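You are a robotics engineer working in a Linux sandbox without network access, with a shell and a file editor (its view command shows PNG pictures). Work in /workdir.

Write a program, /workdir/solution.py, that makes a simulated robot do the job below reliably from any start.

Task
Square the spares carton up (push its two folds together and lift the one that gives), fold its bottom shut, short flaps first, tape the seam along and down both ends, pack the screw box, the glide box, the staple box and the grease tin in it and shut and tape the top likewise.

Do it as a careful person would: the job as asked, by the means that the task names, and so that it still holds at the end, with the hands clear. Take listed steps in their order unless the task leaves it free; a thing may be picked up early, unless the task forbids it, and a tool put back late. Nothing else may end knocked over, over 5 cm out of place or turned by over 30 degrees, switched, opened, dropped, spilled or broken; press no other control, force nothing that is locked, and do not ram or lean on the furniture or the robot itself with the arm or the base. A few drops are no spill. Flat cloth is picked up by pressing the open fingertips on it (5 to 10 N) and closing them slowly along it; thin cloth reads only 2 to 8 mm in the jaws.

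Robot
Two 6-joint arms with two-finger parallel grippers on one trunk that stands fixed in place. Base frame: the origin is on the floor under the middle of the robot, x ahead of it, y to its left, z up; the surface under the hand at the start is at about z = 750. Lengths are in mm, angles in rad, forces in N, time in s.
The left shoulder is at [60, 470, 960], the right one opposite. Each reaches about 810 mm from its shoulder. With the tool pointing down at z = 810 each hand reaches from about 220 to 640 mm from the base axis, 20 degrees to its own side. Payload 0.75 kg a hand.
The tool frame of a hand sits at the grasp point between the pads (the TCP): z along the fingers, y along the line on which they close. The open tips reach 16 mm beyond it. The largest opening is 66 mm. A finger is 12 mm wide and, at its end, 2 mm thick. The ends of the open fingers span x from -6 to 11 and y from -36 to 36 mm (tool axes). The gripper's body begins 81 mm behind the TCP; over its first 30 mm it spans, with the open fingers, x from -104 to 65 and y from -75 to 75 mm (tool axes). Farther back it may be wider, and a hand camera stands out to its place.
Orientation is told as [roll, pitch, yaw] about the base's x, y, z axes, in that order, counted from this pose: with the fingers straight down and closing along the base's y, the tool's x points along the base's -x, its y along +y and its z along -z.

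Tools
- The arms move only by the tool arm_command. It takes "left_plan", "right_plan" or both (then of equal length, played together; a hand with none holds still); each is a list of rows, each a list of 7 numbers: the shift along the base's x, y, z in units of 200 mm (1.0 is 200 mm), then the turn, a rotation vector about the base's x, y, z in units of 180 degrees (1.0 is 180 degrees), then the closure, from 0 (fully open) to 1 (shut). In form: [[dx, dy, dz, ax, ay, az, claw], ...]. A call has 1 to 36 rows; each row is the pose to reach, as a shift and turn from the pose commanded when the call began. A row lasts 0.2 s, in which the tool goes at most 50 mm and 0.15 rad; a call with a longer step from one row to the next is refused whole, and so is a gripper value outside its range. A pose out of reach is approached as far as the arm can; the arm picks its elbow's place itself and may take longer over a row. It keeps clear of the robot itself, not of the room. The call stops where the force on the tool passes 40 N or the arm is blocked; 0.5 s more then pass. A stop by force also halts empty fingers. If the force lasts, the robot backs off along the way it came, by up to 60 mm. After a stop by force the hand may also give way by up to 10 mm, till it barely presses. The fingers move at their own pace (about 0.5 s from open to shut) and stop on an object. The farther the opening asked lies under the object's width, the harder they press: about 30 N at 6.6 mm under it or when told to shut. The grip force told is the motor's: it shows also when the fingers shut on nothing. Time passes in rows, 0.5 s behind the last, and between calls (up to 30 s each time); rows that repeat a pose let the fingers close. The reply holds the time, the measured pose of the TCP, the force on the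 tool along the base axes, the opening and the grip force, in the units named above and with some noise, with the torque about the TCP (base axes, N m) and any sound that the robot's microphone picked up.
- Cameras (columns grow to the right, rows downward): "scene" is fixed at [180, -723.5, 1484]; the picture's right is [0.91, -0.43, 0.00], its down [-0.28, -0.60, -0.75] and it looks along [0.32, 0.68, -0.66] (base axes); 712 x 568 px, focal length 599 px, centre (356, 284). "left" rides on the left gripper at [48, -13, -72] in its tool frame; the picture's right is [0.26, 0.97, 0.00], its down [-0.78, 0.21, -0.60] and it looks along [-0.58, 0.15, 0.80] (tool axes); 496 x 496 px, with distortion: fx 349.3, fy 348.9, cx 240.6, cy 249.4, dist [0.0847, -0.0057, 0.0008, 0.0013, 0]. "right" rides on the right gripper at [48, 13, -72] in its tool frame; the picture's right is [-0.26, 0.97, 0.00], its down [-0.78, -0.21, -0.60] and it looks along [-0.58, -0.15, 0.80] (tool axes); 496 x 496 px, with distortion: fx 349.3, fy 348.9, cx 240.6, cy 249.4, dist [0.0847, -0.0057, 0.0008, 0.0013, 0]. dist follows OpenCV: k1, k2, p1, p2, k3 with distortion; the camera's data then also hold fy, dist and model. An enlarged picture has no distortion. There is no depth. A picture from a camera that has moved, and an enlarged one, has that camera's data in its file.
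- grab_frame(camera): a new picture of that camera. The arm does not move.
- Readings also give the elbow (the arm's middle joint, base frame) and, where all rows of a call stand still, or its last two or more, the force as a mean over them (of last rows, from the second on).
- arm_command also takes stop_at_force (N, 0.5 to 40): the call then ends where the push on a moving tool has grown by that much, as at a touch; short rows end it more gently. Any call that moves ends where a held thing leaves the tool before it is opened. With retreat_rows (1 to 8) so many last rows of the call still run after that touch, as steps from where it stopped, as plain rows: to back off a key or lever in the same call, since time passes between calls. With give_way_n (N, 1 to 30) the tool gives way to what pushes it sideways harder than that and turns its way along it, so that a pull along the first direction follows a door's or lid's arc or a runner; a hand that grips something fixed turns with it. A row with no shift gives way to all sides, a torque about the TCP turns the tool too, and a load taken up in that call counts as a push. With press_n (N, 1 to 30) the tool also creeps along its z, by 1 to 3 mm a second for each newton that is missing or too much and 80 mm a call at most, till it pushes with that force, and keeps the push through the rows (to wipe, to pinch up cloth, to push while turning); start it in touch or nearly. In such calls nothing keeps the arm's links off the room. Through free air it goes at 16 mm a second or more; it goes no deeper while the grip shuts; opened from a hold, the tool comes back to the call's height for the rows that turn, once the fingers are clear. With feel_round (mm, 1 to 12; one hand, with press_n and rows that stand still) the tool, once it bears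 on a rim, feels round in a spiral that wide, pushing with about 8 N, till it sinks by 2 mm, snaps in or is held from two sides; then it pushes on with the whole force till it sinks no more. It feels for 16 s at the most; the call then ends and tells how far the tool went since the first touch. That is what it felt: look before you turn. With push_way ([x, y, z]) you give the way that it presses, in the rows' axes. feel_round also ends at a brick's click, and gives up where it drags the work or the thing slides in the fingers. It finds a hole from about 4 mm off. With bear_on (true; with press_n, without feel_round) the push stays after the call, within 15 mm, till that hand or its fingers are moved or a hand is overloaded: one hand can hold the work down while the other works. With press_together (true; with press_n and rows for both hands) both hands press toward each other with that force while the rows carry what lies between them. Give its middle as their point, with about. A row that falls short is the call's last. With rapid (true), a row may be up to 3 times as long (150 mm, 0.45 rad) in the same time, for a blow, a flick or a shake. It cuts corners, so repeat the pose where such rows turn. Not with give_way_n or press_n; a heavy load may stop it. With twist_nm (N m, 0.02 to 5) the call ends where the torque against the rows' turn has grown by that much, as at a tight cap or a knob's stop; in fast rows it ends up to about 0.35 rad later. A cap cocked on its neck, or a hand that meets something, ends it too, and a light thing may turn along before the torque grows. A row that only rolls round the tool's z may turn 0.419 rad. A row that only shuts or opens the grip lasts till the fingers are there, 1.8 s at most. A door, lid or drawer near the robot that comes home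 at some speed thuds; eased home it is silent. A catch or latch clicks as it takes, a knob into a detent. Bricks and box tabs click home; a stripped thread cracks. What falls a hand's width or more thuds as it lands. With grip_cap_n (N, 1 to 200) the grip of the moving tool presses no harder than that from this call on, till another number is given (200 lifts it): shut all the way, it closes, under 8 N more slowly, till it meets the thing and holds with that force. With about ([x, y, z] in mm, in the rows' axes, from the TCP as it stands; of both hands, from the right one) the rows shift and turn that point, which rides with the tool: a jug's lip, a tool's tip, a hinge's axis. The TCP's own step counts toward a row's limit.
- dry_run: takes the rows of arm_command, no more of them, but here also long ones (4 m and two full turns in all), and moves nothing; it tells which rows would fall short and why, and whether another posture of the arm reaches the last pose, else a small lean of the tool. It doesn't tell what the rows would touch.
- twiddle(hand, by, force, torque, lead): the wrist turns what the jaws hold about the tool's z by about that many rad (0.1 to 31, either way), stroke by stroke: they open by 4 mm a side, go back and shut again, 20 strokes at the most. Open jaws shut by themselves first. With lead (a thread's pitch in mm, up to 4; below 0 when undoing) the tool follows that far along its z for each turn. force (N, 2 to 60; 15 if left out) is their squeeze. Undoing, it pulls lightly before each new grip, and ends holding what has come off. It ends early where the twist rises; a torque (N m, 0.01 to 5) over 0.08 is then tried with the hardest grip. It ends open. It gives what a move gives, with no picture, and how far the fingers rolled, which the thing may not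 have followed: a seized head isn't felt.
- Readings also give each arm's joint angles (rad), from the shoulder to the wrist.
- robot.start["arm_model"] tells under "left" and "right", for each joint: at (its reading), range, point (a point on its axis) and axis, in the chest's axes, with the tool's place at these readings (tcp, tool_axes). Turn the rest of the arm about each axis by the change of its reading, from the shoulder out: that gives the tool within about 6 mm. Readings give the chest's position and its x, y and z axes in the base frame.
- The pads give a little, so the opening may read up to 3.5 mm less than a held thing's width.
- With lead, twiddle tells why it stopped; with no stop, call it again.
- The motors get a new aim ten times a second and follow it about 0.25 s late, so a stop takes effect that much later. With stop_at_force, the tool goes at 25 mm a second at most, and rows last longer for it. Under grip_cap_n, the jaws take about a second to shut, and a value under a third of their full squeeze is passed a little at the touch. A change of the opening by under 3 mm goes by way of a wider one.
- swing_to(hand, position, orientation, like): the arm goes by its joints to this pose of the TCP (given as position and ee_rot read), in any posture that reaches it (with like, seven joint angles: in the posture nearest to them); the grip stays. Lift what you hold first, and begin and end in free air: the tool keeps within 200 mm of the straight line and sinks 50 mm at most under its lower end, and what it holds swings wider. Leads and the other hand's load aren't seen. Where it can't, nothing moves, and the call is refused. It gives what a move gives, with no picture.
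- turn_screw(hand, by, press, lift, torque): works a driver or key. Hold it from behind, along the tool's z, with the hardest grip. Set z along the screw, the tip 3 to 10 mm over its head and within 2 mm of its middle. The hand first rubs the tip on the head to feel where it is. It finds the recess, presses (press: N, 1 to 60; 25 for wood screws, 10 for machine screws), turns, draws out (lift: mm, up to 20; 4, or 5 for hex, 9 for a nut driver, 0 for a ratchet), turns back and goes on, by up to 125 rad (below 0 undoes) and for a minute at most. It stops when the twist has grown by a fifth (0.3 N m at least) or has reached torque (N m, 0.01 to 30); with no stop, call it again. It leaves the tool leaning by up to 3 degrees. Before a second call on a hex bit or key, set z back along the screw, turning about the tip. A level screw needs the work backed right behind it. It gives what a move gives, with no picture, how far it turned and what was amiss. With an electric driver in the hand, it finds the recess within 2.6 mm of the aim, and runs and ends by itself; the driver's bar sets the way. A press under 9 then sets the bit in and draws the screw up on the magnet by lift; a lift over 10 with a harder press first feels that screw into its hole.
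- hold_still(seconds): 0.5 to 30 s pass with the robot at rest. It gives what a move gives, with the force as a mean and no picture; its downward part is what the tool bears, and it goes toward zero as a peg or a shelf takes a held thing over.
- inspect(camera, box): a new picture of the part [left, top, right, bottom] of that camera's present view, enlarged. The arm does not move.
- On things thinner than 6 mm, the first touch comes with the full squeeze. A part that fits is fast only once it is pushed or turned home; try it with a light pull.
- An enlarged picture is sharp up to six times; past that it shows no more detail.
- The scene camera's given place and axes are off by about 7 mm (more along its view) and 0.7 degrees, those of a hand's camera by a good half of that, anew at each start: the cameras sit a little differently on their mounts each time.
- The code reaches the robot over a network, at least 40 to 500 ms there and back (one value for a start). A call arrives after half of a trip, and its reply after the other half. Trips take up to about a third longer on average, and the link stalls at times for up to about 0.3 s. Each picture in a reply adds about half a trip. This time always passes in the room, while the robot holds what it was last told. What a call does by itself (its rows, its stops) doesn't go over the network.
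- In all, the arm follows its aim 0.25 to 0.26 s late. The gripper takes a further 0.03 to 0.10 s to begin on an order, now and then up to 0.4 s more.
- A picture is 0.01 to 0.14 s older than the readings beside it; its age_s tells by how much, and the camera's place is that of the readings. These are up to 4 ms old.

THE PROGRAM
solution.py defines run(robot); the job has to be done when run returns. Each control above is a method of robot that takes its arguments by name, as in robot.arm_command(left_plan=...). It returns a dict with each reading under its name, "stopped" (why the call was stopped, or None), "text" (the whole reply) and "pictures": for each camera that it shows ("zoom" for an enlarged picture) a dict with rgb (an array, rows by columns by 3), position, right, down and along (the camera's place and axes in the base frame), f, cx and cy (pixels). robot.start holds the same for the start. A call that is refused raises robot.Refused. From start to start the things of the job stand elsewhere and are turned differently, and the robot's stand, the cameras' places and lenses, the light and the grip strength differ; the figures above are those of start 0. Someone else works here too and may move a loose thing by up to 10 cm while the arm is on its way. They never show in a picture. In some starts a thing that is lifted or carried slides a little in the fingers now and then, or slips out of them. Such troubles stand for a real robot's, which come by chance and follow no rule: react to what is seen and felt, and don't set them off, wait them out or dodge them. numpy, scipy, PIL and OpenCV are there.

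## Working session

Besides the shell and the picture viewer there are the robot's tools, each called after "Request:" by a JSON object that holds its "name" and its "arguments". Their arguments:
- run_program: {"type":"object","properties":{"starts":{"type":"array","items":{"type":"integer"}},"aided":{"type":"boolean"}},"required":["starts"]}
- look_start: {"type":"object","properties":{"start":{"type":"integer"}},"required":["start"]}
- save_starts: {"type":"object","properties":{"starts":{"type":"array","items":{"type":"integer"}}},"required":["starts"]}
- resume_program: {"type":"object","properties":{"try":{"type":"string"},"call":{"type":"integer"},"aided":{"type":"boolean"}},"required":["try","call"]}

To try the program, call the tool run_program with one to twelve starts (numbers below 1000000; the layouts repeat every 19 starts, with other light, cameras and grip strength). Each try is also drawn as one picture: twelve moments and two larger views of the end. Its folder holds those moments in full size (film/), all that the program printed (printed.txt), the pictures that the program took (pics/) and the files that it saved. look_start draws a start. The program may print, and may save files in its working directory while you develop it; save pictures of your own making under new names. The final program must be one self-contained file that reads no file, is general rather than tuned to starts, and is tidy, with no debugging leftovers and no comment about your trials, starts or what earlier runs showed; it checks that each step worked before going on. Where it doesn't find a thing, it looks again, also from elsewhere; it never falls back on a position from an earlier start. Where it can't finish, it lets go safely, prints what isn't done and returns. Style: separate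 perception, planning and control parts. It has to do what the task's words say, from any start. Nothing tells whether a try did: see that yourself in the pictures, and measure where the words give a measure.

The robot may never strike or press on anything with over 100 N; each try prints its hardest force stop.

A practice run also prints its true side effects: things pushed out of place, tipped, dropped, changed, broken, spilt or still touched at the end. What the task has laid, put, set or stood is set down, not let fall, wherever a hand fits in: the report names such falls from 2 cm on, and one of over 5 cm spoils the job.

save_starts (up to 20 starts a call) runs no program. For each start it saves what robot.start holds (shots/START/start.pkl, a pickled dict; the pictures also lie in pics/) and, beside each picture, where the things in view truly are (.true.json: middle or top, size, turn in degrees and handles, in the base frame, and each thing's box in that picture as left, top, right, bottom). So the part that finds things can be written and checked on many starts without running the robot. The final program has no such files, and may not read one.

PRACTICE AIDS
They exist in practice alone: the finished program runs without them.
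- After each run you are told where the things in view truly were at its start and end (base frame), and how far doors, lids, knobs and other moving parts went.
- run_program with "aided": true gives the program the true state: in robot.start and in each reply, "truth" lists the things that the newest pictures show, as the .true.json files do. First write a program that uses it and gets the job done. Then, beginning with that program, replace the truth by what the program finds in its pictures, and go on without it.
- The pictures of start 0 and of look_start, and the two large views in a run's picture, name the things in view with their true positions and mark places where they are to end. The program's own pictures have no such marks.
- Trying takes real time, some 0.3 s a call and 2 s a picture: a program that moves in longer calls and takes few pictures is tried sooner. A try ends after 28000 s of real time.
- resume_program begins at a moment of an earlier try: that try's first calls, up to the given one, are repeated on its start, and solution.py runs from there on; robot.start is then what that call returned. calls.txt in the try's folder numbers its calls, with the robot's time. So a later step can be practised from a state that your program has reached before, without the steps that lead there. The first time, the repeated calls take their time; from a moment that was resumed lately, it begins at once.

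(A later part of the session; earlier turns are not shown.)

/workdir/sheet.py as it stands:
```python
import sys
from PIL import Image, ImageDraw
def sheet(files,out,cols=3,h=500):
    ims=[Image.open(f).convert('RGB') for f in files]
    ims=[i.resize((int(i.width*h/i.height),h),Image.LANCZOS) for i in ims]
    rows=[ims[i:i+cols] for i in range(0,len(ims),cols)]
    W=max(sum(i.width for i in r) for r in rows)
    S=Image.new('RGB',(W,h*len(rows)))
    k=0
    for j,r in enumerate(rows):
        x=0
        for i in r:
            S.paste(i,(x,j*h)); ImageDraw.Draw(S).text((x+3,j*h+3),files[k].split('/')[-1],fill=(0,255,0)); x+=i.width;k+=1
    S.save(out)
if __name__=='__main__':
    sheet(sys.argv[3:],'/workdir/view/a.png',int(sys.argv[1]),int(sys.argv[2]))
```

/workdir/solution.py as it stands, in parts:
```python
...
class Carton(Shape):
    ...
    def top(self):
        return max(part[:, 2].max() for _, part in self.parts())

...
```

```bash
cd /workdir && python3 - <<'E'
s=open('src/a_geometry.py').read()
if not s.startswith('"""'):
    s='''"""Squares a flat carton up, folds and tapes its bottom, packs four items in it, and folds and tapes its top.

Perception calibrates the arms from the hand cameras' pictures, and fits the outlines of the things to them.
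Planning turns what was seen into hand poses. Control moves the soft arms along these, and the job at the end
repeats each step till a fresh look shows it done.
"""

'''+s
    open('src/a_geometry.py','w').write(s)
E
cat src/*.py > solution.py; python3 -m py_compile solution.py && python3 -m pyflakes solution.py 2>&1 | head; awk 'length>150' solution.py | wc -l; wc -l solution.py; grep -n "open(\|pickle\|truth\|#D" solution.py; rm -rf old/src_093; cp -r src old/src_093
```

```text
python3.13: No module named pyflakes
1
1824 solution.py
```

Request:
{"name": "run_program", "arguments": {"starts": [104,105,106,107,108,109,110,111,112,113,114,115]}}

```text
start 104: the program ran to its end; ended at 1106 s after 562 calls; force stops 0; side effects: none; picture: runs/093_start104/film.png
truly, at the start (base frame, mm): spares carton middle [329.0, 0.0, 752.0], turned -90.0 degrees; screw box middle [355.0, 338.0, 771.0], turned 88.0 degrees; spares carton inside top [287.0, 0.0, 828.0], turned -90.0 degrees; glide box middle [254.0, 434.0, 781.0], turned 88.0 degrees; staple box middle [356.0, 430.0, 768.0], turned 88.0 degrees; grease tin middle [251.0, 342.0, 774.0], turned 88.0 degrees; spares carton left bottom flap middle [247.0, 35.0, 758.0], turned to 0.0 degrees (shut 90.0, open 0.0); spares carton left wall middle [330.0, 35.0, 758.0], turned to 2.0 degrees (shut 90.0, open 0.0); spares carton front bottom flap middle [243.0, 0.0, 752.0], turned to 0.0 degrees (shut 90.0, open 0.0); spares carton left top flap middle [412.0, 35.0, 758.0], turned to 0.0 degrees (shut 90.0, open 0.0); spares carton front top flap middle [416.0, 0.0, 752.0], turned to 0.0 degrees (shut 90.0, open 0.0); spares carton back bottom flap middle [243.0, -150.0, 761.0], turned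 to 0.0 degrees (shut 90.0, open 0.0); spares carton back wall middle [329.0, -150.0, 761.0], turned to 178.0 degrees (shut 90.0, open 0.0); spares carton right bottom flap middle [247.0, -185.0, 754.0], turned to -0.0 degrees (shut 90.0, open 0.0); spares carton back top flap middle [416.0, -150.0, 761.0], turned to 0.0 degrees (shut 90.0, open 0.0); screw middle [536.0, 124.0, 821.0], turned -90.0 degrees
truly, at the end (base frame, mm): spares carton middle [379.0, -100.0, 800.0], turned -54.0 degrees; spares carton right top flap middle [362.0, -209.0, 844.0], turned to 90.2 degrees (shut 90.0, open 0.0); spares carton front top flap middle [349.0, -123.0, 848.0], turned to 90.3 degrees (shut 90.0, open 0.0); carton leaflet middle [670.0, -110.0, 963.0], turned -90.0 degrees
truly, parts that move: spares carton left bottom flap turns from 90 (shut) to 0 (open) degrees: 0 at the start, 0 to 155.4 on the way, 89.7 at the end; spares carton left wall turns from 90 (shut) to 0 (open) degrees: 2 at the start, 2 to 135 on the way, 87.5 at the end; spares carton front bottom flap turns from 90 (shut) to 0 (open) degrees: 0 at the start, 0 to 90.3 on the way, 90 at the end; spares carton left top flap turns from 90 (shut) to 0 (open) degrees: 0 at the start, 0 to 92.1 on the way, 90 at the end; spares carton front top flap turns from 90 (shut) to 0 (open) degrees: 0 at the start, -41.5 to 90.3 on the way, 90.3 at the end; spares carton back bottom flap turns from 90 (shut) to 0 (open) degrees: 0 at the start, 0 to 90.3 on the way, 90 at the end; spares carton back wall turns from 90 (shut) to 0 (open) degrees: 178 at the start, 45 to 178 on the way, 92.5 at the end; spares carton right bottom flap turns from 90 (shut) to 0 (open) degrees: -0 at the start, -0 to 155.5 on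 the way, 89.7 at the end
The carton is packed, shut and taped.

start 105: the program ran to its end; ended at 946 s after 348 calls; force stops 8, the hardest at 51 N; side effects: none; picture: runs/093_start105/film.png
truly, at the start (base frame, mm): spares carton middle [336.0, -64.0, 752.0], turned -93.0 degrees; screw box middle [300.0, 220.0, 771.0], turned 19.0 degrees; spares carton inside top [294.0, -62.0, 828.0], turned -93.0 degrees; glide box middle [353.0, 348.0, 781.0], turned 19.0 degrees; staple box middle [386.0, 252.0, 768.0], turned 19.0 degrees; grease tin middle [266.0, 318.0, 774.0], turned 19.0 degrees; spares carton left wall middle [338.0, -29.0, 758.0], turned to 2.0 degrees (shut 90.0, open 0.0); spares carton left top flap middle [420.0, -33.0, 758.0], turned to 0.0 degrees (shut 90.0, open 0.0); spares carton front top flap middle [422.0, -68.0, 752.0], turned to 0.0 degrees (shut 90.0, open 0.0); spares carton left bottom flap middle [255.0, -24.0, 758.0], turned to 0.0 degrees (shut 90.0, open 0.0); spares carton front bottom flap middle [250.0, -59.0, 752.0], turned to 0.0 degrees (shut 90.0, open 0.0); spares carton back wall middle [328.0, -213.0, 761.0], turned to 178.0 degrees (shut 90.0, open 0.0); spares carton back top flap middle [414.0, -218.0, 761.0], turned to 0.0 degrees (shut 90.0, open 0.0); spares carton back bottom flap middle [242.0, -209.0, 761.0], turned to 0.0 degrees (shut 90.0, open 0.0); spares carton right wall middle [326.0, -249.0, 754.0], turned to 2.0 degrees (shut 90.0, open 0.0); spares carton right top flap middle [408.0, -253.0, 754.0], turned to -0.0 degrees (shut 90.0, open 0.0)
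truly, at the end (base frame, mm): spares carton middle [256.0, -198.0, 874.0], turned -49.0 degrees; screw box middle [300.0, 220.0, 771.0], turned 19.0 degrees; spares carton inside top [314.0, -148.0, 916.0], turned -49.0 degrees; glide box middle [353.0, 348.0, 781.0], turned 19.0 degrees; staple box middle [386.0, 252.0, 768.0], turned 19.0 degrees; grease tin middle [266.0, 318.0, 774.0], turned 19.0 degrees; spares carton back bottom flap middle [355.0, -122.0, 947.0], turned to 49.7 degrees (shut 90.0, open 0.0); spares carton right bottom flap middle [366.0, -205.0, 918.0], turned to 90.1 degrees (shut 90.0, open 0.0); spares carton front bottom flap middle [278.0, -180.0, 948.0], turned to 48.3 degrees (shut 90.0, open 0.0); spares carton right wall middle [390.0, -235.0, 874.0], turned to 87.4 degrees (shut 90.0, open 0.0); spares carton left bottom flap middle [267.0, -96.0, 918.0], turned to 90.3 degrees (shut 90.0, open 0.0); spares carton back wall middle [377.0, -103.0, 874.0], turned to 92.6 degrees (shut 90.0, open 0.0); carton leaflet middle [670.0, -160.0, 963.0], turned -90.0 degrees
truly, parts that move: spares carton left wall turns from 90 (shut) to 0 (open) degrees: 2 at the start, 2 to 135 on the way, 87.4 at the end; spares carton left top flap turns from 90 (shut) to 0 (open) degrees: 0 at the start, 0 to 0 on the way, 0 at the end; spares carton front top flap turns from 90 (shut) to 0 (open) degrees: 0 at the start, 0 to 1.2 on the way, 1 at the end; spares carton left bottom flap turns from 90 (shut) to 0 (open) degrees: 0 at the start, 0 to 159.2 on the way, 90.3 at the end; spares carton front bottom flap turns from 90 (shut) to 0 (open) degrees: 0 at the start, 0 to 90.3 on the way, 48.3 at the end; spares carton back wall turns from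 90 (shut) to 0 (open) degrees: 178 at the start, 45 to 178 on the way, 92.6 at the end; spares carton back top flap turns from 90 (shut) to 0 (open) degrees: 0 at the start, 0 to 2.1 on the way, 0.2 at the end; spares carton back bottom flap turns from 90 (shut) to 0 (open) degrees: 0 at the start, 0 to 90.3 on the way, 49.7 at the end
Trouble on try 1 to tape the bottom: the right hand does not hold it
Trouble in letting go: stopped in row 3 (right hand): the force on the tool passed its limit at 40 N (the readings are from after the stop); the commanded pose is now the measured one
Trouble in letting go: stopped in row 10 (right hand): the force on the tool passed its limit at 40 N (the readings are from after the stop); the commanded pose is now the measured one
Trouble in letting go: stopped in row 10 (right hand): the force on the tool passed its limit at 40 N (the readings are from after the stop); the commanded pose is now the measured one
Trouble in letting go: it found no way there; nothing moved
Trouble on try 2 to tape the bottom: it found no way there; nothing moved
Trouble in letting go: stopped in row 9 (right hand): the force on the tool passed its limit at 40 N (the readings are from after the stop); the commanded pose is now the measured one
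Trouble in letting go: stopped in row 10 (right hand): the force on the tool passed its limit at 40 N (the readings are from after the stop); the commanded pose is now the measured one
Trouble in letting go: stopped in row 9 (right hand): the force on the tool passed its limit at 40 N (the readings are from after the stop); the commanded pose is now the measured one
Trouble in letting go: stopped in row 9 (right hand): the force on the tool passed its limit at 40 N (the readings are from after the stop); the commanded pose is now the measured one
Trouble on try 3 to tape the bottom: the tape gun was not found
Trouble in letting go: stopped in row 1 (right hand): the force on the tool passed its limit at 51 N (the readings are from after the stop); the commanded pose is now the measured one
Trouble on try 4 to tape the bottom: the tape gun was not found
Trouble on try 5 to tape the bottom: the tape gun was not found
Trouble on try 6 to tape the bottom: the tape gun was not found
Not done: tape the bottom, put the tape gun back, lay it on its side, stand it upright, place it for packing, open its flaps wide, pack the screw box, pack the glide box, pack the staple box, pack the grease tin, fold the top shut, tape the top, put the tape gun back

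start 106: the program ran to its end; ended at 1158 s after 570 calls; force stops 0; side effects: none; picture: runs/093_start106/film.png
truly, at the start (base frame, mm): spares carton middle [370.0, -106.0, 752.0], turned -92.0 degrees; screw box middle [384.0, 136.0, 771.0], turned 96.0 degrees; spares carton inside top [328.0, -105.0, 828.0], turned -92.0 degrees; glide box middle [270.0, 216.0, 781.0], turned 96.0 degrees; staple box middle [372.0, 227.0, 768.0], turned 96.0 degrees; grease tin middle [280.0, 125.0, 774.0], turned 96.0 degrees; picking tray middle [327.0, 176.0, 757.0], turned 96.0 degrees; spares carton front bottom flap middle [284.0, -104.0, 752.0], turned to 0.0 degrees (shut 90.0, open 0.0); spares carton left bottom flap middle [289.0, -69.0, 758.0], turned to 0.0 degrees (shut 90.0, open 0.0); spares carton left wall middle [371.0, -71.0, 758.0], turned to 2.0 degrees (shut 90.0, open 0.0); spares carton back bottom flap middle [280.0, -253.0, 761.0], turned to 0.0 degrees (shut 90.0, open 0.0); spares carton back wall middle [366.0, -256.0, 761.0], turned to 178.0 degrees (shut 90.0, open 0.0); spares carton left top flap middle [454.0, -73.0, 758.0], turned to 0.0 degrees (shut 90.0, open 0.0); spares carton front top flap middle [457.0, -109.0, 752.0], turned to 0.0 degrees (shut 90.0, open 0.0); spares carton back top flap middle [452.0, -258.0, 761.0], turned to 0.0 degrees (shut 90.0, open 0.0); screw middle [536.0, -26.0, 821.0], turned -90.0 degrees
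truly, at the end (base frame, mm): spares carton middle [391.0, -105.0, 800.0], turned -57.0 degrees; carton leaflet middle [670.0, -260.0, 963.0], turned -90.0 degrees; spares carton right top flap middle [368.0, -213.0, 844.0], turned to 90.1 degrees (shut 90.0, open 0.0); spares carton front top flap middle [359.0, -126.0, 848.0], turned to 90.3 degrees (shut 90.0, open 0.0)
truly, parts that move: spares carton front bottom flap turns from 90 (shut) to 0 (open) degrees: 0 at the start, 0 to 90.3 on the way, 90 at the end; spares carton left bottom flap turns from 90 (shut) to 0 (open) degrees: 0 at the start, 0 to 161.2 on the way, 89.7 at the end; spares carton left wall turns from 90 (shut) to 0 (open) degrees: 2 at the start, 2 to 135 on the way, 87.5 at the end; spares carton back bottom flap turns from 90 (shut) to 0 (open) degrees: 0 at the start, 0 to 90.3 on the way, 90 at the end; spares carton back wall turns from 90 (shut) to 0 (open) degrees: 178 at the start, 45 to 178 on the way, 92.5 at the end; spares carton left top flap turns from 90 (shut) to 0 (open) degrees: 0 at the start, 0 to 92.1 on the way, 90 at the end; spares carton front top flap turns from 90 (shut) to 0 (open) degrees: 0 at the start, -37.6 to 90.3 on the way, 90.3 at the end; spares carton back top flap turns from 90 (shut) to 0 (open) degrees: 0 at the start, -42.1 to 90.3 on the way, 90.1 at the end
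The carton is packed, shut and taped.

start 107: the program ran to its end; ended at 1286 s after 592 calls; force stops 0; side effects: none; picture: runs/093_start107/film.png
truly, at the start (base frame, mm): spares carton middle [385.0, -47.0, 752.0], turned -100.0 degrees; screw box middle [371.0, 320.0, 772.0], turned 0.0 degrees; spares carton inside top [344.0, -39.0, 828.0], turned -100.0 degrees; glide box middle [463.0, 423.0, 783.0], turned 0.0 degrees; staple box middle [463.0, 322.0, 769.0], turned 0.0 degrees; grease tin middle [371.0, 424.0, 776.0], turned 0.0 degrees; picking tray middle [416.0, 371.0, 758.0], turned 0.0 degrees; spares carton left bottom flap middle [310.0, 2.0, 758.0], turned to 0.0 degrees (shut 90.0, open 0.0); spares carton front bottom flap middle [300.0, -31.0, 752.0], turned to 0.0 degrees (shut 90.0, open 0.0); spares carton left wall middle [391.0, -12.0, 758.0], turned to 2.0 degrees (shut 90.0, open 0.0); spares carton back bottom flap middle [274.0, -179.0, 761.0], turned to 0.0 degrees (shut 90.0, open 0.0); spares carton back wall middle [358.0, -194.0, 761.0], turned to 178.0 degrees (shut 90.0, open 0.0); spares carton left top flap middle [472.0, -27.0, 758.0], turned to 0.0 degrees (shut 90.0, open 0.0); spares carton front top flap middle [470.0, -62.0, 752.0], turned to 0.0 degrees (shut 90.0, open 0.0); spares carton back top flap middle [443.0, -210.0, 761.0], turned to 0.0 degrees (shut 90.0, open 0.0); cross-head screwdriver middle [616.0, 300.0, 764.0], turned -95.0 degrees
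truly, at the end (base frame, mm): spares carton middle [400.0, -104.0, 800.0], turned -54.0 degrees; spares carton right top flap middle [381.0, -212.0, 844.0], turned to 90.8 degrees (shut 90.0, open 0.0)
truly, parts that move: spares carton left bottom flap turns from 90 (shut) to 0 (open) degrees: 0 at the start, 0 to 155.1 on the way, 89.7 at the end; spares carton front bottom flap turns from 90 (shut) to 0 (open) degrees: 0 at the start, 0 to 90.3 on the way, 90 at the end; spares carton left wall turns from 90 (shut) to 0 (open) degrees: 2 at the start, 2 to 135 on the way, 87.5 at the end; spares carton back bottom flap turns from 90 (shut) to 0 (open) degrees: 0 at the start, 0 to 90.3 on the way, 90 at the end; spares carton back wall turns from 90 (shut) to 0 (open) degrees: 178 at the start, 45 to 178 on the way, 92.5 at the end; spares carton left top flap turns from 90 (shut) to 0 (open) degrees: 0 at the start, 0 to 92 on the way, 90 at the end; spares carton front top flap turns from 90 (shut) to 0 (open) degrees: 0 at the start, -44.9 to 90.3 on the way, 90.3 at the end; spares carton back top flap turns from 90 (shut) to 0 (open) degrees: 0 at the start, -40.3 to 90.3 on the way, 90.1 at the end
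Trouble on try 1 to tape the bottom: stopped in row 1 (right hand): the held thing left the tool; the commanded pose is now the measured one
The carton is packed, shut and taped.

start 108: the program ran to its end; ended at 1210 s after 562 calls; force stops 0; side effects: none; picture: runs/093_start108/film.png
truly, at the start (base frame, mm): spares carton middle [434.0, -67.0, 752.0], turned -83.0 degrees; screw box middle [504.0, 346.0, 771.0], turned 114.0 degrees; spares carton inside top [392.0, -72.0, 828.0], turned -83.0 degrees; glide box middle [372.0, 388.0, 781.0], turned 114.0 degrees; staple box middle [465.0, 429.0, 768.0], turned 114.0 degrees; grease tin middle [409.0, 304.0, 774.0], turned 114.0 degrees; spares carton left bottom flap middle [348.0, -43.0, 758.0], turned to 0.0 degrees (shut 90.0, open 0.0); spares carton front bottom flap middle [348.0, -78.0, 752.0], turned to 0.0 degrees (shut 90.0, open 0.0); spares carton left wall middle [429.0, -32.0, 758.0], turned to 2.0 degrees (shut 90.0, open 0.0); spares carton back bottom flap middle [367.0, -227.0, 761.0], turned to 0.0 degrees (shut 90.0, open 0.0); spares carton left top flap middle [511.0, -22.0, 758.0], turned to 0.0 degrees (shut 90.0, open 0.0); spares carton back wall middle [453.0, -216.0, 761.0], turned to 178.0 degrees (shut 90.0, open 0.0); spares carton right bottom flap middle [375.0, -261.0, 754.0], turned to -0.0 degrees (shut 90.0, open 0.0); picking tray middle [438.0, 367.0, 757.0], turned 114.0 degrees; spares carton front top flap middle [520.0, -56.0, 752.0], turned to 0.0 degrees (shut 90.0, open 0.0); spares carton right wall middle [457.0, -251.0, 754.0], turned to 2.0 degrees (shut 90.0, open 0.0)
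truly, at the end (base frame, mm): spares carton middle [450.0, -102.0, 800.0], turned -55.0 degrees; spares carton right top flap middle [430.0, -210.0, 843.0], turned to 91.8 degrees (shut 90.0, open 0.0); spares carton back top flap middle [359.0, -173.0, 848.0], turned to 90.1 degrees (shut 90.0, open 0.0); spares carton front top flap middle [419.0, -124.0, 848.0], turned to 90.3 degrees (shut 90.0, open 0.0)
truly, parts that move: spares carton left bottom flap turns from 90 (shut) to 0 (open) degrees: 0 at the start, 0 to 155.2 on the way, 89.7 at the end; spares carton front bottom flap turns from 90 (shut) to 0 (open) degrees: 0 at the start, 0 to 90.3 on the way, 90 at the end; spares carton left wall turns from 90 (shut) to 0 (open) degrees: 2 at the start, 2 to 135 on the way, 87.5 at the end; spares carton back bottom flap turns from 90 (shut) to 0 (open) degrees: 0 at the start, 0 to 90.3 on the way, 90 at the end; spares carton left top flap turns from 90 (shut) to 0 (open) degrees: 0 at the start, 0 to 92.1 on the way, 90 at the end; spares carton back wall turns from 90 (shut) to 0 (open) degrees: 178 at the start, 45 to 178 on the way, 92.5 at the end; spares carton right bottom flap turns from 90 (shut) to 0 (open) degrees: -0 at the start, -0 to 158.4 on the way, 89.7 at the end; spares carton front top flap turns from 90 (shut) to 0 (open) degrees: 0 at the start, -37.5 to 90.3 on the way, 90.3 at the end
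The carton is packed, shut and taped.

start 109: the program ran to its end; ended at 1265 s after 561 calls; force stops 0; side effects: none; picture: runs/093_start109/film.png
truly, at the start (base frame, mm): spares carton middle [329.0, 0.0, 752.0], turned -90.0 degrees; screw box middle [259.0, 306.0, 771.0], turned 5.0 degrees; spares carton inside top [287.0, 0.0, 828.0], turned -90.0 degrees; glide box middle [341.0, 418.0, 781.0], turned 5.0 degrees; staple box middle [350.0, 316.0, 768.0], turned 5.0 degrees; grease tin middle [250.0, 410.0, 774.0], turned 5.0 degrees; spares carton left wall middle [329.0, 35.0, 758.0], turned to 2.0 degrees (shut 90.0, open 0.0); spares carton left bottom flap middle [247.0, 35.0, 758.0], turned to 0.0 degrees (shut 90.0, open 0.0); spares carton front bottom flap middle [243.0, 0.0, 752.0], turned to 0.0 degrees (shut 90.0, open 0.0); spares carton left top flap middle [412.0, 35.0, 758.0], turned to 0.0 degrees (shut 90.0, open 0.0); spares carton front top flap middle [416.0, 0.0, 752.0], turned to 0.0 degrees (shut 90.0, open 0.0); spares carton back wall middle [330.0, -150.0, 761.0], turned to 178.0 degrees (shut 90.0, open 0.0); spares carton back bottom flap middle [243.0, -150.0, 761.0], turned to 0.0 degrees (shut 90.0, open 0.0); spares carton back top flap middle [416.0, -150.0, 761.0], turned to 0.0 degrees (shut 90.0, open 0.0); screw middle [536.0, 124.0, 821.0], turned -90.0 degrees; spares carton right wall middle [330.0, -185.0, 754.0], turned to 2.0 degrees (shut 90.0, open 0.0)
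truly, at the end (base frame, mm): spares carton middle [391.0, -95.0, 800.0], turned -54.0 degrees; carton leaflet middle [670.0, -110.0, 963.0], turned -90.0 degrees
truly, parts that move: spares carton left wall turns from 90 (shut) to 0 (open) degrees: 2 at the start, 2 to 135 on the way, 87.5 at the end; spares carton left bottom flap turns from 90 (shut) to 0 (open) degrees: 0 at the start, 0 to 159.2 on the way, 89.7 at the end; spares carton front bottom flap turns from 90 (shut) to 0 (open) degrees: 0 at the start, 0 to 90.3 on the way, 90 at the end; spares carton left top flap turns from 90 (shut) to 0 (open) degrees: 0 at the start, 0 to 92.1 on the way, 90 at the end; spares carton front top flap turns from 90 (shut) to 0 (open) degrees: 0 at the start, -39.3 to 90.3 on the way, 90.3 at the end; spares carton back wall turns from 90 (shut) to 0 (open) degrees: 178 at the start, 45 to 178 on the way, 92.5 at the end; spares carton back bottom flap turns from 90 (shut) to 0 (open) degrees: 0 at the start, 0 to 90.4 on the way, 90 at the end; spares carton back top flap turns from 90 (shut) to 0 (open) degrees: 0 at the start, -42 to 90.3 on the way, 90.1 at the end
The carton is packed, shut and taped.

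start 110: the program ran to its end; ended at 1218 s after 582 calls; force stops 0; side effects: none; picture: runs/093_start110/film.png
truly, at the start (base frame, mm): spares carton middle [362.0, -162.0, 752.0], turned -89.0 degrees; screw box middle [354.0, 271.0, 771.0], turned -167.0 degrees; spares carton inside top [320.0, -164.0, 828.0], turned -89.0 degrees; glide box middle [288.0, 149.0, 781.0], turned -167.0 degrees; staple box middle [265.0, 248.0, 768.0], turned -167.0 degrees; grease tin middle [378.0, 170.0, 774.0], turned -167.0 degrees; spares carton left wall middle [361.0, -127.0, 758.0], turned to 2.0 degrees (shut 90.0, open 0.0); spares carton back wall middle [366.0, -312.0, 761.0], turned to 178.0 degrees (shut 90.0, open 0.0); spares carton front top flap middle [448.0, -160.0, 752.0], turned to 0.0 degrees (shut 90.0, open 0.0); spares carton front bottom flap middle [276.0, -165.0, 752.0], turned to 0.0 degrees (shut 90.0, open 0.0); spares carton left top flap middle [443.0, -125.0, 758.0], turned to 0.0 degrees (shut 90.0, open 0.0); spares carton left bottom flap middle [278.0, -129.0, 758.0], turned to 0.0 degrees (shut 90.0, open 0.0); spares carton back top flap middle [452.0, -310.0, 761.0], turned to 0.0 degrees (shut 90.0, open 0.0); spares carton back bottom flap middle [279.0, -315.0, 761.0], turned to 0.0 degrees (shut 90.0, open 0.0); carton leaflet middle [670.0, -260.0, 963.0], turned -90.0 degrees; picking tray middle [321.0, 210.0, 757.0], turned -167.0 degrees
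truly, at the end (base frame, mm): spares carton middle [387.0, -99.0, 800.0], turned -54.0 degrees; carton leaflet middle [670.0, -260.0, 963.0], turned -90.0 degrees; spares carton right top flap middle [369.0, -207.0, 844.0], turned to 90.0 degrees (shut 90.0, open 0.0)
truly, parts that move: spares carton left wall turns from 90 (shut) to 0 (open) degrees: 2 at the start, 2 to 135 on the way, 87.4 at the end; spares carton back wall turns from 90 (shut) to 0 (open) degrees: 178 at the start, 45 to 178 on the way, 92.6 at the end; spares carton front top flap turns from 90 (shut) to 0 (open) degrees: 0 at the start, -39.1 to 90.3 on the way, 90.3 at the end; spares carton front bottom flap turns from 90 (shut) to 0 (open) degrees: 0 at the start, 0 to 90.3 on the way, 90 at the end; spares carton left top flap turns from 90 (shut) to 0 (open) degrees: 0 at the start, 0 to 92.1 on the way, 90 at the end; spares carton left bottom flap turns from 90 (shut) to 0 (open) degrees: 0 at the start, 0 to 157.3 on the way, 89.7 at the end; spares carton back top flap turns from 90 (shut) to 0 (open) degrees: 0 at the start, -42.1 to 90.3 on the way, 90.1 at the end; spares carton back bottom flap turns from 90 (shut) to 0 (open) degrees: 0 at the start, 0 to 90.3 on the way, 90 at the end
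Trouble on try 1 to pack the glide box: stopped in row 3 (left hand): the held thing left the tool; the commanded pose is now the measured one
The carton is packed, shut and taped.

start 111: the program ran to its end; ended at 1152 s after 568 calls; force stops 0; side effects: none; picture: runs/093_start111/film.png
truly, at the start (base frame, mm): spares carton middle [421.0, -57.0, 752.0], turned -90.0 degrees; screw box middle [372.0, 225.0, 771.0], turned 2.0 degrees; spares carton inside top [379.0, -57.0, 828.0], turned -90.0 degrees; glide box middle [460.0, 333.0, 781.0], turned 2.0 degrees; staple box middle [464.0, 231.0, 768.0], turned 2.0 degrees; grease tin middle [368.0, 329.0, 774.0], turned 2.0 degrees; spares carton left bottom flap middle [338.0, -22.0, 758.0], turned to 0.0 degrees (shut 90.0, open 0.0); spares carton front bottom flap middle [335.0, -57.0, 752.0], turned to 0.0 degrees (shut 90.0, open 0.0); spares carton left wall middle [421.0, -22.0, 758.0], turned to 2.0 degrees (shut 90.0, open 0.0); picking tray middle [416.0, 279.0, 757.0], turned 2.0 degrees; spares carton left top flap middle [503.0, -22.0, 758.0], turned to 0.0 degrees (shut 90.0, open 0.0); spares carton back bottom flap middle [335.0, -207.0, 761.0], turned to 0.0 degrees (shut 90.0, open 0.0); spares carton front top flap middle [507.0, -57.0, 752.0], turned to 0.0 degrees (shut 90.0, open 0.0); spares carton back wall middle [421.0, -207.0, 761.0], turned to 178.0 degrees (shut 90.0, open 0.0); spares carton back top flap middle [508.0, -207.0, 761.0], turned to 0.0 degrees (shut 90.0, open 0.0); screw middle [636.0, 24.0, 821.0], turned -90.0 degrees
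truly, at the end (base frame, mm): spares carton middle [438.0, -100.0, 800.0], turned -54.0 degrees; spares carton back top flap middle [349.0, -173.0, 848.0], turned to 90.1 degrees (shut 90.0, open 0.0); spares carton front top flap middle [407.0, -122.0, 848.0], turned to 90.3 degrees (shut 90.0, open 0.0)
truly, parts that move: spares carton left bottom flap turns from 90 (shut) to 0 (open) degrees: 0 at the start, 0 to 157.9 on the way, 89.7 at the end; spares carton front bottom flap turns from 90 (shut) to 0 (open) degrees: 0 at the start, 0 to 90.3 on the way, 90 at the end; spares carton left wall turns from 90 (shut) to 0 (open) degrees: 2 at the start, 2 to 135 on the way, 87.5 at the end; spares carton left top flap turns from 90 (shut) to 0 (open) degrees: 0 at the start, 0 to 92.1 on the way, 90 at the end; spares carton back bottom flap turns from 90 (shut) to 0 (open) degrees: 0 at the start, 0 to 90.3 on the way, 90 at the end; spares carton front top flap turns from 90 (shut) to 0 (open) degrees: 0 at the start, -45.5 to 90.3 on the way, 90.3 at the end; spares carton back wall turns from 90 (shut) to 0 (open) degrees: 178 at the start, 45 to 178 on the way, 92.5 at the end; spares carton back top flap turns from 90 (shut) to 0 (open) degrees: 0 at the start, -43.2 to 90.3 on the way, 90.1 at the end
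The carton is packed, shut and taped.

start 112: the program ran to its end; ended at 1161 s after 565 calls; force stops 0; side effects: none; picture: runs/093_start112/film.png
truly, at the start (base frame, mm): spares carton middle [379.0, -100.0, 752.0], turned -90.0 degrees; screw box middle [328.0, 226.0, 771.0], turned -90.0 degrees; spares carton inside top [337.0, -100.0, 828.0], turned -90.0 degrees; glide box middle [432.0, 134.0, 781.0], turned -90.0 degrees; staple box middle [330.0, 134.0, 768.0], turned -90.0 degrees; grease tin middle [432.0, 226.0, 774.0], turned -90.0 degrees; picking tray middle [380.0, 180.0, 757.0], turned -90.0 degrees; spares carton left bottom flap middle [297.0, -65.0, 758.0], turned to 0.0 degrees (shut 90.0, open 0.0); spares carton front bottom flap middle [293.0, -100.0, 752.0], turned to 0.0 degrees (shut 90.0, open 0.0); spares carton left wall middle [379.0, -65.0, 758.0], turned to 2.0 degrees (shut 90.0, open 0.0); spares carton back bottom flap middle [293.0, -250.0, 761.0], turned to 0.0 degrees (shut 90.0, open 0.0); spares carton back wall middle [379.0, -250.0, 761.0], turned to 178.0 degrees (shut 90.0, open 0.0); cross-head screwdriver middle [616.0, 200.0, 764.0], turned -95.0 degrees; spares carton left top flap middle [462.0, -65.0, 758.0], turned to 0.0 degrees (shut 90.0, open 0.0); spares carton front top flap middle [466.0, -100.0, 752.0], turned to 0.0 degrees (shut 90.0, open 0.0); spares carton back top flap middle [466.0, -250.0, 761.0], turned to 0.0 degrees (shut 90.0, open 0.0)
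truly, at the end (base frame, mm): spares carton middle [395.0, -105.0, 800.0], turned -55.0 degrees; spares carton front top flap middle [363.0, -127.0, 848.0], turned to 90.3 degrees (shut 90.0, open 0.0); spares carton back top flap middle [304.0, -177.0, 848.0], turned to 90.1 degrees (shut 90.0, open 0.0)
truly, parts that move: spares carton left bottom flap turns from 90 (shut) to 0 (open) degrees: 0 at the start, 0 to 158 on the way, 89.7 at the end; spares carton front bottom flap turns from 90 (shut) to 0 (open) degrees: 0 at the start, 0 to 90.3 on the way, 90 at the end; spares carton left wall turns from 90 (shut) to 0 (open) degrees: 2 at the start, 2 to 135 on the way, 87.5 at the end; spares carton back bottom flap turns from 90 (shut) to 0 (open) degrees: 0 at the start, 0 to 90.4 on the way, 90 at the end; spares carton back wall turns from 90 (shut) to 0 (open) degrees: 178 at the start, 45 to 178 on the way, 92.5 at the end; spares carton left top flap turns from 90 (shut) to 0 (open) degrees: 0 at the start, 0 to 92.1 on the way, 90 at the end; spares carton front top flap turns from 90 (shut) to 0 (open) degrees: 0 at the start, -41.9 to 90.3 on the way, 90.3 at the end; spares carton back top flap turns from 90 (shut) to 0 (open) degrees: 0 at the start, -39.8 to 90.3 on the way, 90.1 at the end
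The carton is packed, shut and taped.

start 113: the program ran to its end; ended at 1167 s after 570 calls; force stops 0; side effects: none; picture: runs/093_start113/film.png
truly, at the start (base frame, mm): spares carton middle [404.0, -136.0, 752.0], turned -107.0 degrees; screw box middle [449.0, 282.0, 771.0], turned 109.0 degrees; spares carton inside top [363.0, -124.0, 828.0], turned -107.0 degrees; glide box middle [321.0, 334.0, 781.0], turned 109.0 degrees; staple box middle [417.0, 368.0, 768.0], turned 110.0 degrees; grease tin middle [351.0, 247.0, 774.0], turned 109.0 degrees; spares carton left bottom flap middle [336.0, -78.0, 758.0], turned to 0.0 degrees (shut 90.0, open 0.0); spares carton front bottom flap middle [321.0, -110.0, 752.0], turned to 0.0 degrees (shut 90.0, open 0.0); spares carton left wall middle [414.0, -103.0, 758.0], turned to 2.0 degrees (shut 90.0, open 0.0); spares carton left top flap middle [493.0, -128.0, 758.0], turned to 0.0 degrees (shut 90.0, open 0.0); spares carton back bottom flap middle [276.0, -253.0, 761.0], turned to 0.0 degrees (shut 90.0, open 0.0); spares carton front top flap middle [486.0, -162.0, 752.0], turned to 0.0 degrees (shut 90.0, open 0.0); spares carton back wall middle [359.0, -279.0, 761.0], turned to 178.0 degrees (shut 90.0, open 0.0); picking tray middle [385.0, 308.0, 757.0], turned 109.0 degrees; spares carton right bottom flap middle [269.0, -288.0, 754.0], turned to -0.0 degrees (shut 90.0, open 0.0); spares carton right wall middle [348.0, -313.0, 754.0], turned to 2.0 degrees (shut 90.0, open 0.0)
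truly, at the end (base frame, mm): spares carton middle [420.0, -101.0, 800.0], turned -53.0 degrees; spares carton right top flap middle [403.0, -209.0, 844.0], turned to 90.0 degrees (shut 90.0, open 0.0); spares carton back top flap middle [330.0, -174.0, 848.0], turned to 90.1 degrees (shut 90.0, open 0.0); spares carton front top flap middle [389.0, -124.0, 848.0], turned to 90.3 degrees (shut 90.0, open 0.0)
truly, parts that move: spares carton left bottom flap turns from 90 (shut) to 0 (open) degrees: 0 at the start, 0 to 157.3 on the way, 89.7 at the end; spares carton front bottom flap turns from 90 (shut) to 0 (open) degrees: 0 at the start, 0 to 90.3 on the way, 90 at the end; spares carton left wall turns from 90 (shut) to 0 (open) degrees: 2 at the start, 2 to 135 on the way, 88.3 at the end; spares carton left top flap turns from 90 (shut) to 0 (open) degrees: 0 at the start, 0 to 92.1 on the way, 90 at the end; spares carton back bottom flap turns from 90 (shut) to 0 (open) degrees: 0 at the start, 0 to 90.3 on the way, 90 at the end; spares carton front top flap turns from 90 (shut) to 0 (open) degrees: 0 at the start, -46.2 to 90.3 on the way, 90.3 at the end; spares carton back wall turns from 90 (shut) to 0 (open) degrees: 178 at the start, 45 to 178 on the way, 91.7 at the end; spares carton right bottom flap turns from 90 (shut) to 0 (open) degrees: -0 at the start, -0 to 162.6 on the way, 89.7 at the end
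The carton is packed, shut and taped.

start 114: the program ran to its end; ended at 1372 s after 579 calls; force stops 0; side effects: none; picture: runs/093_start114/film.png
truly, at the start (base frame, mm): spares carton middle [442.0, -150.0, 752.0], turned -101.0 degrees; screw box middle [449.0, 157.0, 771.0], turned 64.0 degrees; spares carton inside top [401.0, -142.0, 828.0], turned -101.0 degrees; glide box middle [397.0, 285.0, 781.0], turned 64.0 degrees; staple box middle [488.0, 240.0, 768.0], turned 64.0 degrees; grease tin middle [356.0, 203.0, 774.0], turned 64.0 degrees; spares carton left bottom flap middle [368.0, -100.0, 758.0], turned to 0.0 degrees (shut 90.0, open 0.0); spares carton front bottom flap middle [357.0, -133.0, 752.0], turned to 0.0 degrees (shut 90.0, open 0.0); spares carton left wall middle [449.0, -115.0, 758.0], turned to 2.0 degrees (shut 90.0, open 0.0); spares carton back bottom flap middle [329.0, -280.0, 761.0], turned to 0.0 degrees (shut 90.0, open 0.0); spares carton back wall middle [413.0, -297.0, 761.0], turned to 178.0 degrees (shut 90.0, open 0.0); picking tray middle [423.0, 221.0, 757.0], turned 64.0 degrees; spares carton left top flap middle [530.0, -131.0, 758.0], turned to 0.0 degrees (shut 90.0, open 0.0); spares carton front top flap middle [527.0, -166.0, 752.0], turned to 0.0 degrees (shut 90.0, open 0.0); spares carton back top flap middle [498.0, -313.0, 761.0], turned to 0.0 degrees (shut 90.0, open 0.0); screw middle [636.0, -26.0, 821.0], turned -90.0 degrees
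truly, at the end (base frame, mm): spares carton middle [442.0, -106.0, 800.0], turned -55.0 degrees; spares carton right top flap middle [422.0, -214.0, 844.0], turned to 90.9 degrees (shut 90.0, open 0.0); spares carton back top flap middle [351.0, -178.0, 848.0], turned to 90.0 degrees (shut 90.0, open 0.0); spares carton front top flap middle [411.0, -128.0, 848.0], turned to 90.3 degrees (shut 90.0, open 0.0)
truly, parts that move: spares carton left bottom flap turns from 90 (shut) to 0 (open) degrees: 0 at the start, 0 to 161.8 on the way, 89.7 at the end; spares carton front bottom flap turns from 90 (shut) to 0 (open) degrees: 0 at the start, -0.1 to 90.3 on the way, 90 at the end; spares carton left wall turns from 90 (shut) to 0 (open) degrees: 2 at the start, 2 to 135 on the way, 87.4 at the end; spares carton back bottom flap turns from 90 (shut) to 0 (open) degrees: 0 at the start, -0.5 to 90.3 on the way, 90 at the end; spares carton back wall turns from 90 (shut) to 0 (open) degrees: 178 at the start, 45 to 178 on the way, 92.6 at the end; spares carton left top flap turns from 90 (shut) to 0 (open) degrees: 0 at the start, 0 to 92.1 on the way, 90 at the end; spares carton front top flap turns from 90 (shut) to 0 (open) degrees: 0 at the start, -40.9 to 90.3 on the way, 90.3 at the end; spares carton back top flap turns from 90 (shut) to 0 (open) degrees: 0 at the start, -41.5 to 90.3 on the way, 90 at the end
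Trouble on try 1 to tape the bottom: stopped in row 10 (right hand): the held thing left the tool; the commanded pose is now the measured one
The carton is packed, shut and taped.

start 115: the program ran to its end; ended at 1204 s after 563 calls; force stops 0; side effects: none; picture: runs/093_start115/film.png
truly, at the start (base frame, mm): spares carton middle [430.0, -150.0, 752.0], turned -90.0 degrees; screw box middle [361.0, 214.0, 771.0], turned -26.0 degrees; spares carton inside top [387.0, -150.0, 828.0], turned -90.0 degrees; glide box middle [489.0, 268.0, 781.0], turned -26.0 degrees; staple box middle [445.0, 176.0, 768.0], turned -26.0 degrees; grease tin middle [406.0, 308.0, 774.0], turned -26.0 degrees; spares carton left bottom flap middle [347.0, -115.0, 758.0], turned to 0.0 degrees (shut 90.0, open 0.0); spares carton front bottom flap middle [343.0, -150.0, 752.0], turned to 0.0 degrees (shut 90.0, open 0.0); picking tray middle [425.0, 241.0, 757.0], turned -26.0 degrees; spares carton left wall middle [430.0, -115.0, 758.0], turned to 2.0 degrees (shut 90.0, open 0.0); spares carton back bottom flap middle [343.0, -300.0, 761.0], turned to 0.0 degrees (shut 90.0, open 0.0); spares carton back wall middle [430.0, -300.0, 761.0], turned to 178.0 degrees (shut 90.0, open 0.0); spares carton left top flap middle [512.0, -115.0, 758.0], turned to 0.0 degrees (shut 90.0, open 0.0); spares carton front top flap middle [516.0, -150.0, 752.0], turned to 0.0 degrees (shut 90.0, open 0.0); spares carton back top flap middle [516.0, -300.0, 761.0], turned to 0.0 degrees (shut 90.0, open 0.0); screw middle [636.0, -26.0, 821.0], turned -90.0 degrees
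truly, at the end (base frame, mm): spares carton middle [448.0, -99.0, 800.0], turned -55.0 degrees; spares carton right top flap middle [428.0, -206.0, 844.0], turned to 90.1 degrees (shut 90.0, open 0.0); spares carton back top flap middle [356.0, -169.0, 848.0], turned to 90.0 degrees (shut 90.0, open 0.0); spares carton front top flap middle [417.0, -121.0, 848.0], turned to 90.3 degrees (shut 90.0, open 0.0)
truly, parts that move: spares carton left bottom flap turns from 90 (shut) to 0 (open) degrees: 0 at the start, 0 to 157.3 on the way, 89.7 at the end; spares carton front bottom flap turns from 90 (shut) to 0 (open) degrees: 0 at the start, 0 to 90.3 on the way, 90 at the end; spares carton left wall turns from 90 (shut) to 0 (open) degrees: 2 at the start, 2 to 135 on the way, 88.2 at the end; spares carton back bottom flap turns from 90 (shut) to 0 (open) degrees: 0 at the start, 0 to 90.3 on the way, 90 at the end; spares carton back wall turns from 90 (shut) to 0 (open) degrees: 178 at the start, 45 to 178 on the way, 91.8 at the end; spares carton left top flap turns from 90 (shut) to 0 (open) degrees: 0 at the start, 0 to 92.1 on the way, 90 at the end; spares carton front top flap turns from 90 (shut) to 0 (open) degrees: 0 at the start, -41.5 to 90.3 on the way, 90.3 at the end; spares carton back top flap turns from 90 (shut) to 0 (open) degrees: 0 at the start, -40.3 to 90.3 on the way, 90 at the end
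The carton is packed, shut and taped.
```

```bash
cd /workdir; sed -n '138,175p' runs/093_start105/calls.txt | cut -c1-260; ls runs/093_start105/pics | sort -n | grep png | sed -n '30,50p' | tr '\n' ' '
```

```text
138 347.1 s arm_command
139 348.7 s arm_command
140 350.6 s arm_command
141 353.7 s arm_command
142 355.2 s arm_command
143 357.1 s arm_command
144 358.7 s arm_command
145 359.9 s swing_to
146 362.3 s arm_command
147 363.8 s arm_command
148 365.2 s arm_command
149 366.6 s arm_command
150 368.0 s arm_command
151 370.7 s arm_command
152 372.6 s arm_command
153 375.0 s arm_command
154 376.1 s swing_to
155 378.6 s arm_command
156 380.1 s arm_command
157 381.5 s arm_command
158 383.0 s arm_command
159 384.5 s arm_command
160 387.2 s arm_command
161 389.2 s arm_command
162 391.8 s arm_command
163 393.2 s arm_command
164 394.3 s swing_to
165 395.4 s arm_command
166 397.4 s arm_command
167 398.4 s arm_command
168 399.5 s swing_to
169 401.9 s arm_command
170 403.3 s arm_command
171 404.8 s arm_command
172 406.2 s arm_command
173 407.7 s arm_command
174 410.1 s arm_command
175 411.8 s arm_command
132_left.png 134_right.png 157_left.png 158_right.png 160_right.png 164_right.png 246_left.png 247_right.png 250_right.png 252_right.png 254_right.png 258_left.png 260_left.png 262_left.png 264_left.png 268_right.png 270_right.png 272_right.png 274_right.png 295_left.png 296_right.png 
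```

View /workdir/runs/093_start105/film.png

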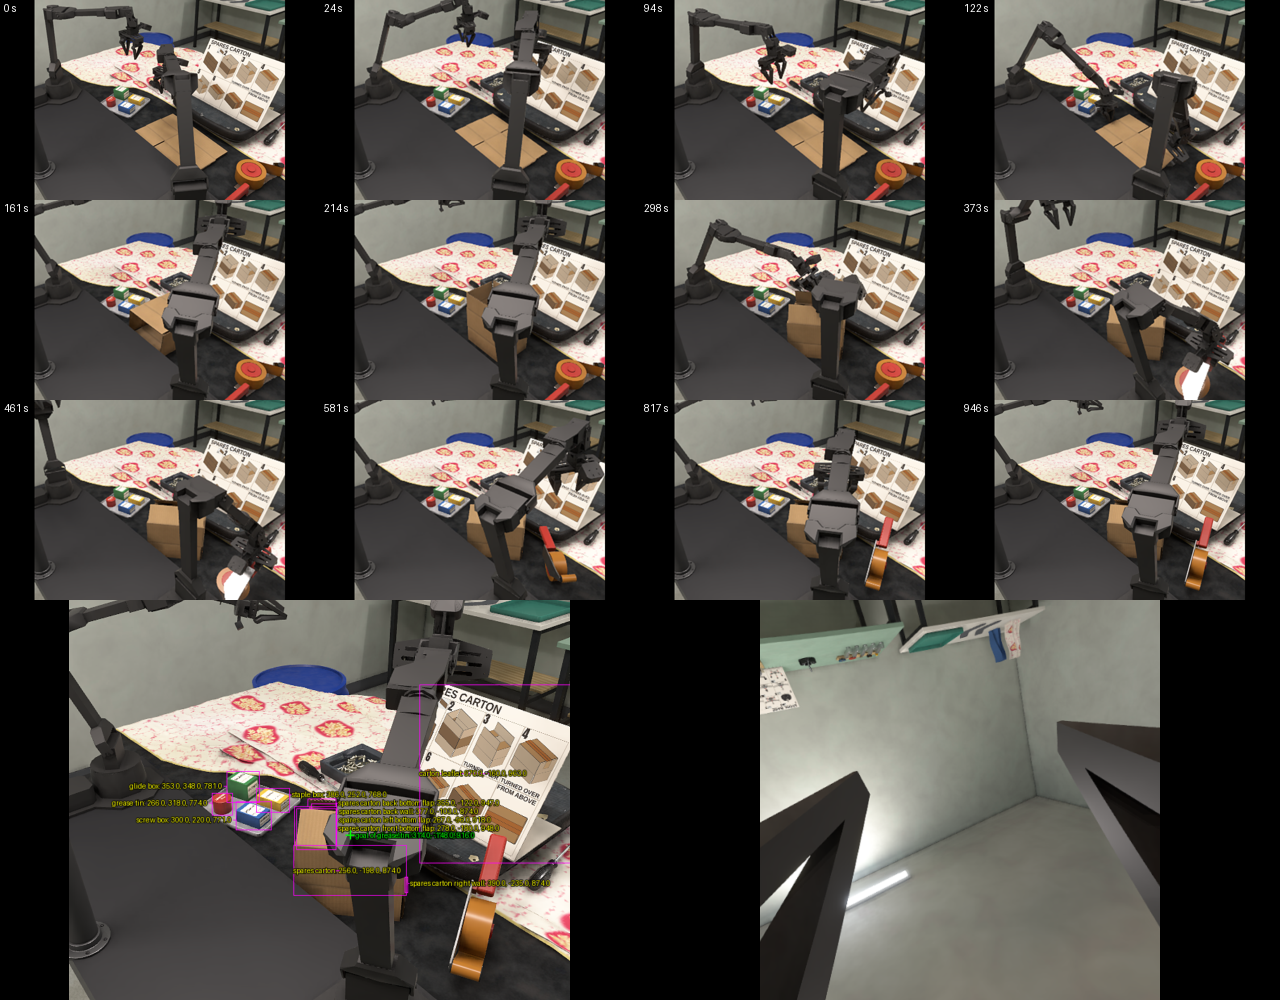

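```bash
cd /workdir && sed -n '120,141p' runs/093_start105/calls.txt | tr '\n' ';'; echo; head -3 runs/093_start105/calls.txt; cat dev/dbg.py | head -70; python3 sheet.py 3 400 runs/093_start105/pics/160_right.png runs/093_start105/pics/164_right.png runs/093_start105/film/07*
```

```text
120 303.6 s arm_command;121 304.7 s arm_command;122 305.7 s arm_command;123 307.0 s arm_command;124 308.2 s arm_command;125 309.4 s arm_command;126 311.9 s arm_command;127 315.6 s arm_command;128 315.9 s grab_frame;129 316.4 s grab_frame;130 323.6 s arm_command;131 324.0 s grab_frame;132 331.1 s arm_command;133 334.0 s arm_command;134 334.3 s grab_frame;135 336.1 s arm_command;136 337.4 s arm_command;137 342.4 s arm_command;138 347.1 s arm_command;139 348.7 s arm_command;140 350.6 s arm_command;141 353.7 s arm_command;
1 2.6 s swing_to
2 5.2 s swing_to
3 6.8 s arm_command
import pickle
LOG = open('log.txt', 'w')
def log(*a):
    print(*a, file=LOG, flush=True)
def r1(v):
    return np.round(np.asarray(v, float), 1).tolist()
def r0(v):
    return ','.join('%d' % round(x) for x in v)
def force(A, s): return np.array(A.last.get(s + '_mean force', A.last[s + '_ft_force']))
def note(A, tag, sides=SIDES):
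    s = '%s t=%.0f' % (tag, A.last['t'])
    for h in sides:
        m, c = A.pose(h), A.command(h)
        s += ' | %s p=%s e=%s a=%.1f F=%s o=%.1f' % (h[0], r0(m.p), r0(m.p - c.p), np.degrees(m.gap(c)[1]), r0(force(A, h)), A.opening(h))
    log(s)
TRUTH = {}
class Ear:
    A = None; calls = 0
    def __init__(self, robot):
        self.r = robot; self.start = dict(robot.start); self.Refused = robot.Refused; Ear.E = self
        Ear.take(robot.start)
        if 'START' in globals(): self.start = pickle.loads(__import__('zlib').decompress(__import__('base64').b85decode(START)))
        pickle.dump(self.start, open('start.pkl', 'wb'))
    @staticmethod
    def take(r): TRUTH.update({t['name'].replace('spares carton ', ''): t for t in r.get('truth', [])})
    def __getattr__(self, name):
        f = getattr(self.r, name)
        def call(**k):
            out = Ear.last = f(**k); Ear.take(out); Ear.calls += 1
            rec = {a: b for a, b in out.items() if a != 'text'}
            if 'pictures' in rec: rec['pictures'] = {n: {**p, 'rgb': cv2.imencode('.png', p['rgb'])[1]} for n, p in rec['pictures'].items()}
            with open('rec.pkl', 'ab') as fh:
                pickle.dump((name, k, rec, {s: (c.p, c.R) for s, c in Ear.A.sent.items()}, Ear.A.calibration.errors), fh)
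            for l in out['text'].split('\n'):
                if l.startswith('heard'): log('      ~', '%.1f' % out['t'], l)
            if out.get('stopped'): log('      ! stopped', '%.1f' % out['t'], str(out['stopped'])[:120])
            for key in out:
                if 'out of reach' in key: log('      ! ', key, str(out[key])[:100])
            return out
        return call
def scene(tag=''):
    scene.n = getattr(scene, 'n', 0) + 1
    cv2.imwrite('v%02d_%s.jpg' % (scene.n, tag), Ear.E.grab_frame(camera='scene')['pictures']['scene']['rgb'][:, :, ::-1], [1, 92])
```

View /workdir/view/a.png

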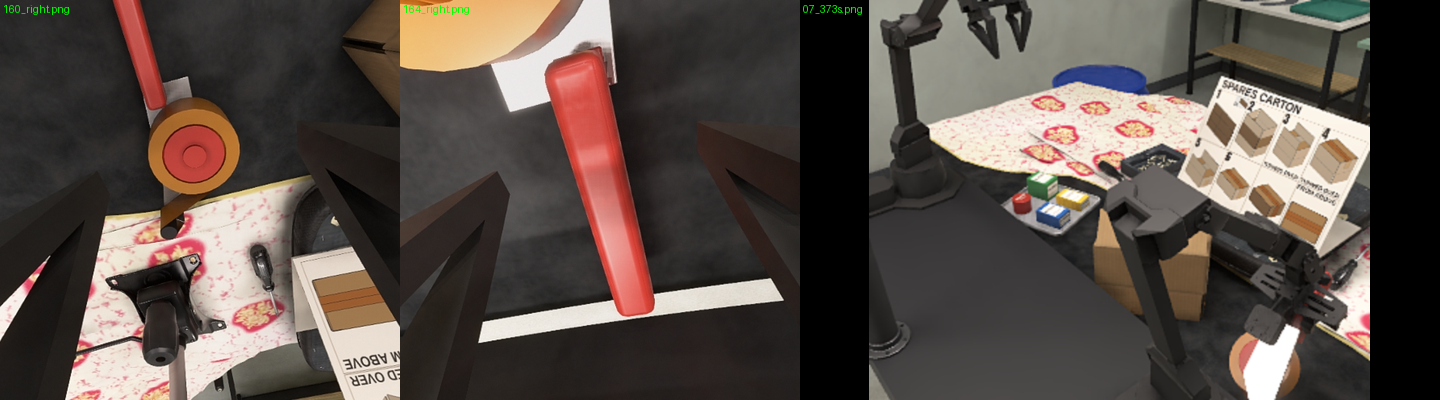

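```bash
cd /workdir && cat > solution.py <<'E'
import cv2, numpy as np
def run(robot):
    s=robot.start
    print({k:s[k] for k in s if k.startswith('right') and 'joint' not in k and 'elbow' not in k}, s.get('stopped'), s['text'][-200:] if 'heard' in s['text'] else '')
    for c in ('scene','right'):
        r=robot.grab_frame(camera=c); cv2.imwrite(f'p_{c}.png',r['pictures'][c]['rgb'][:,:,::-1])
        for t in r.get('truth',[]):
            if 'gun' in t['name']: print({k:t[k] for k in ('centre','yaw','tilt','handles') if k in t})
E
```

```text
(no output)
```

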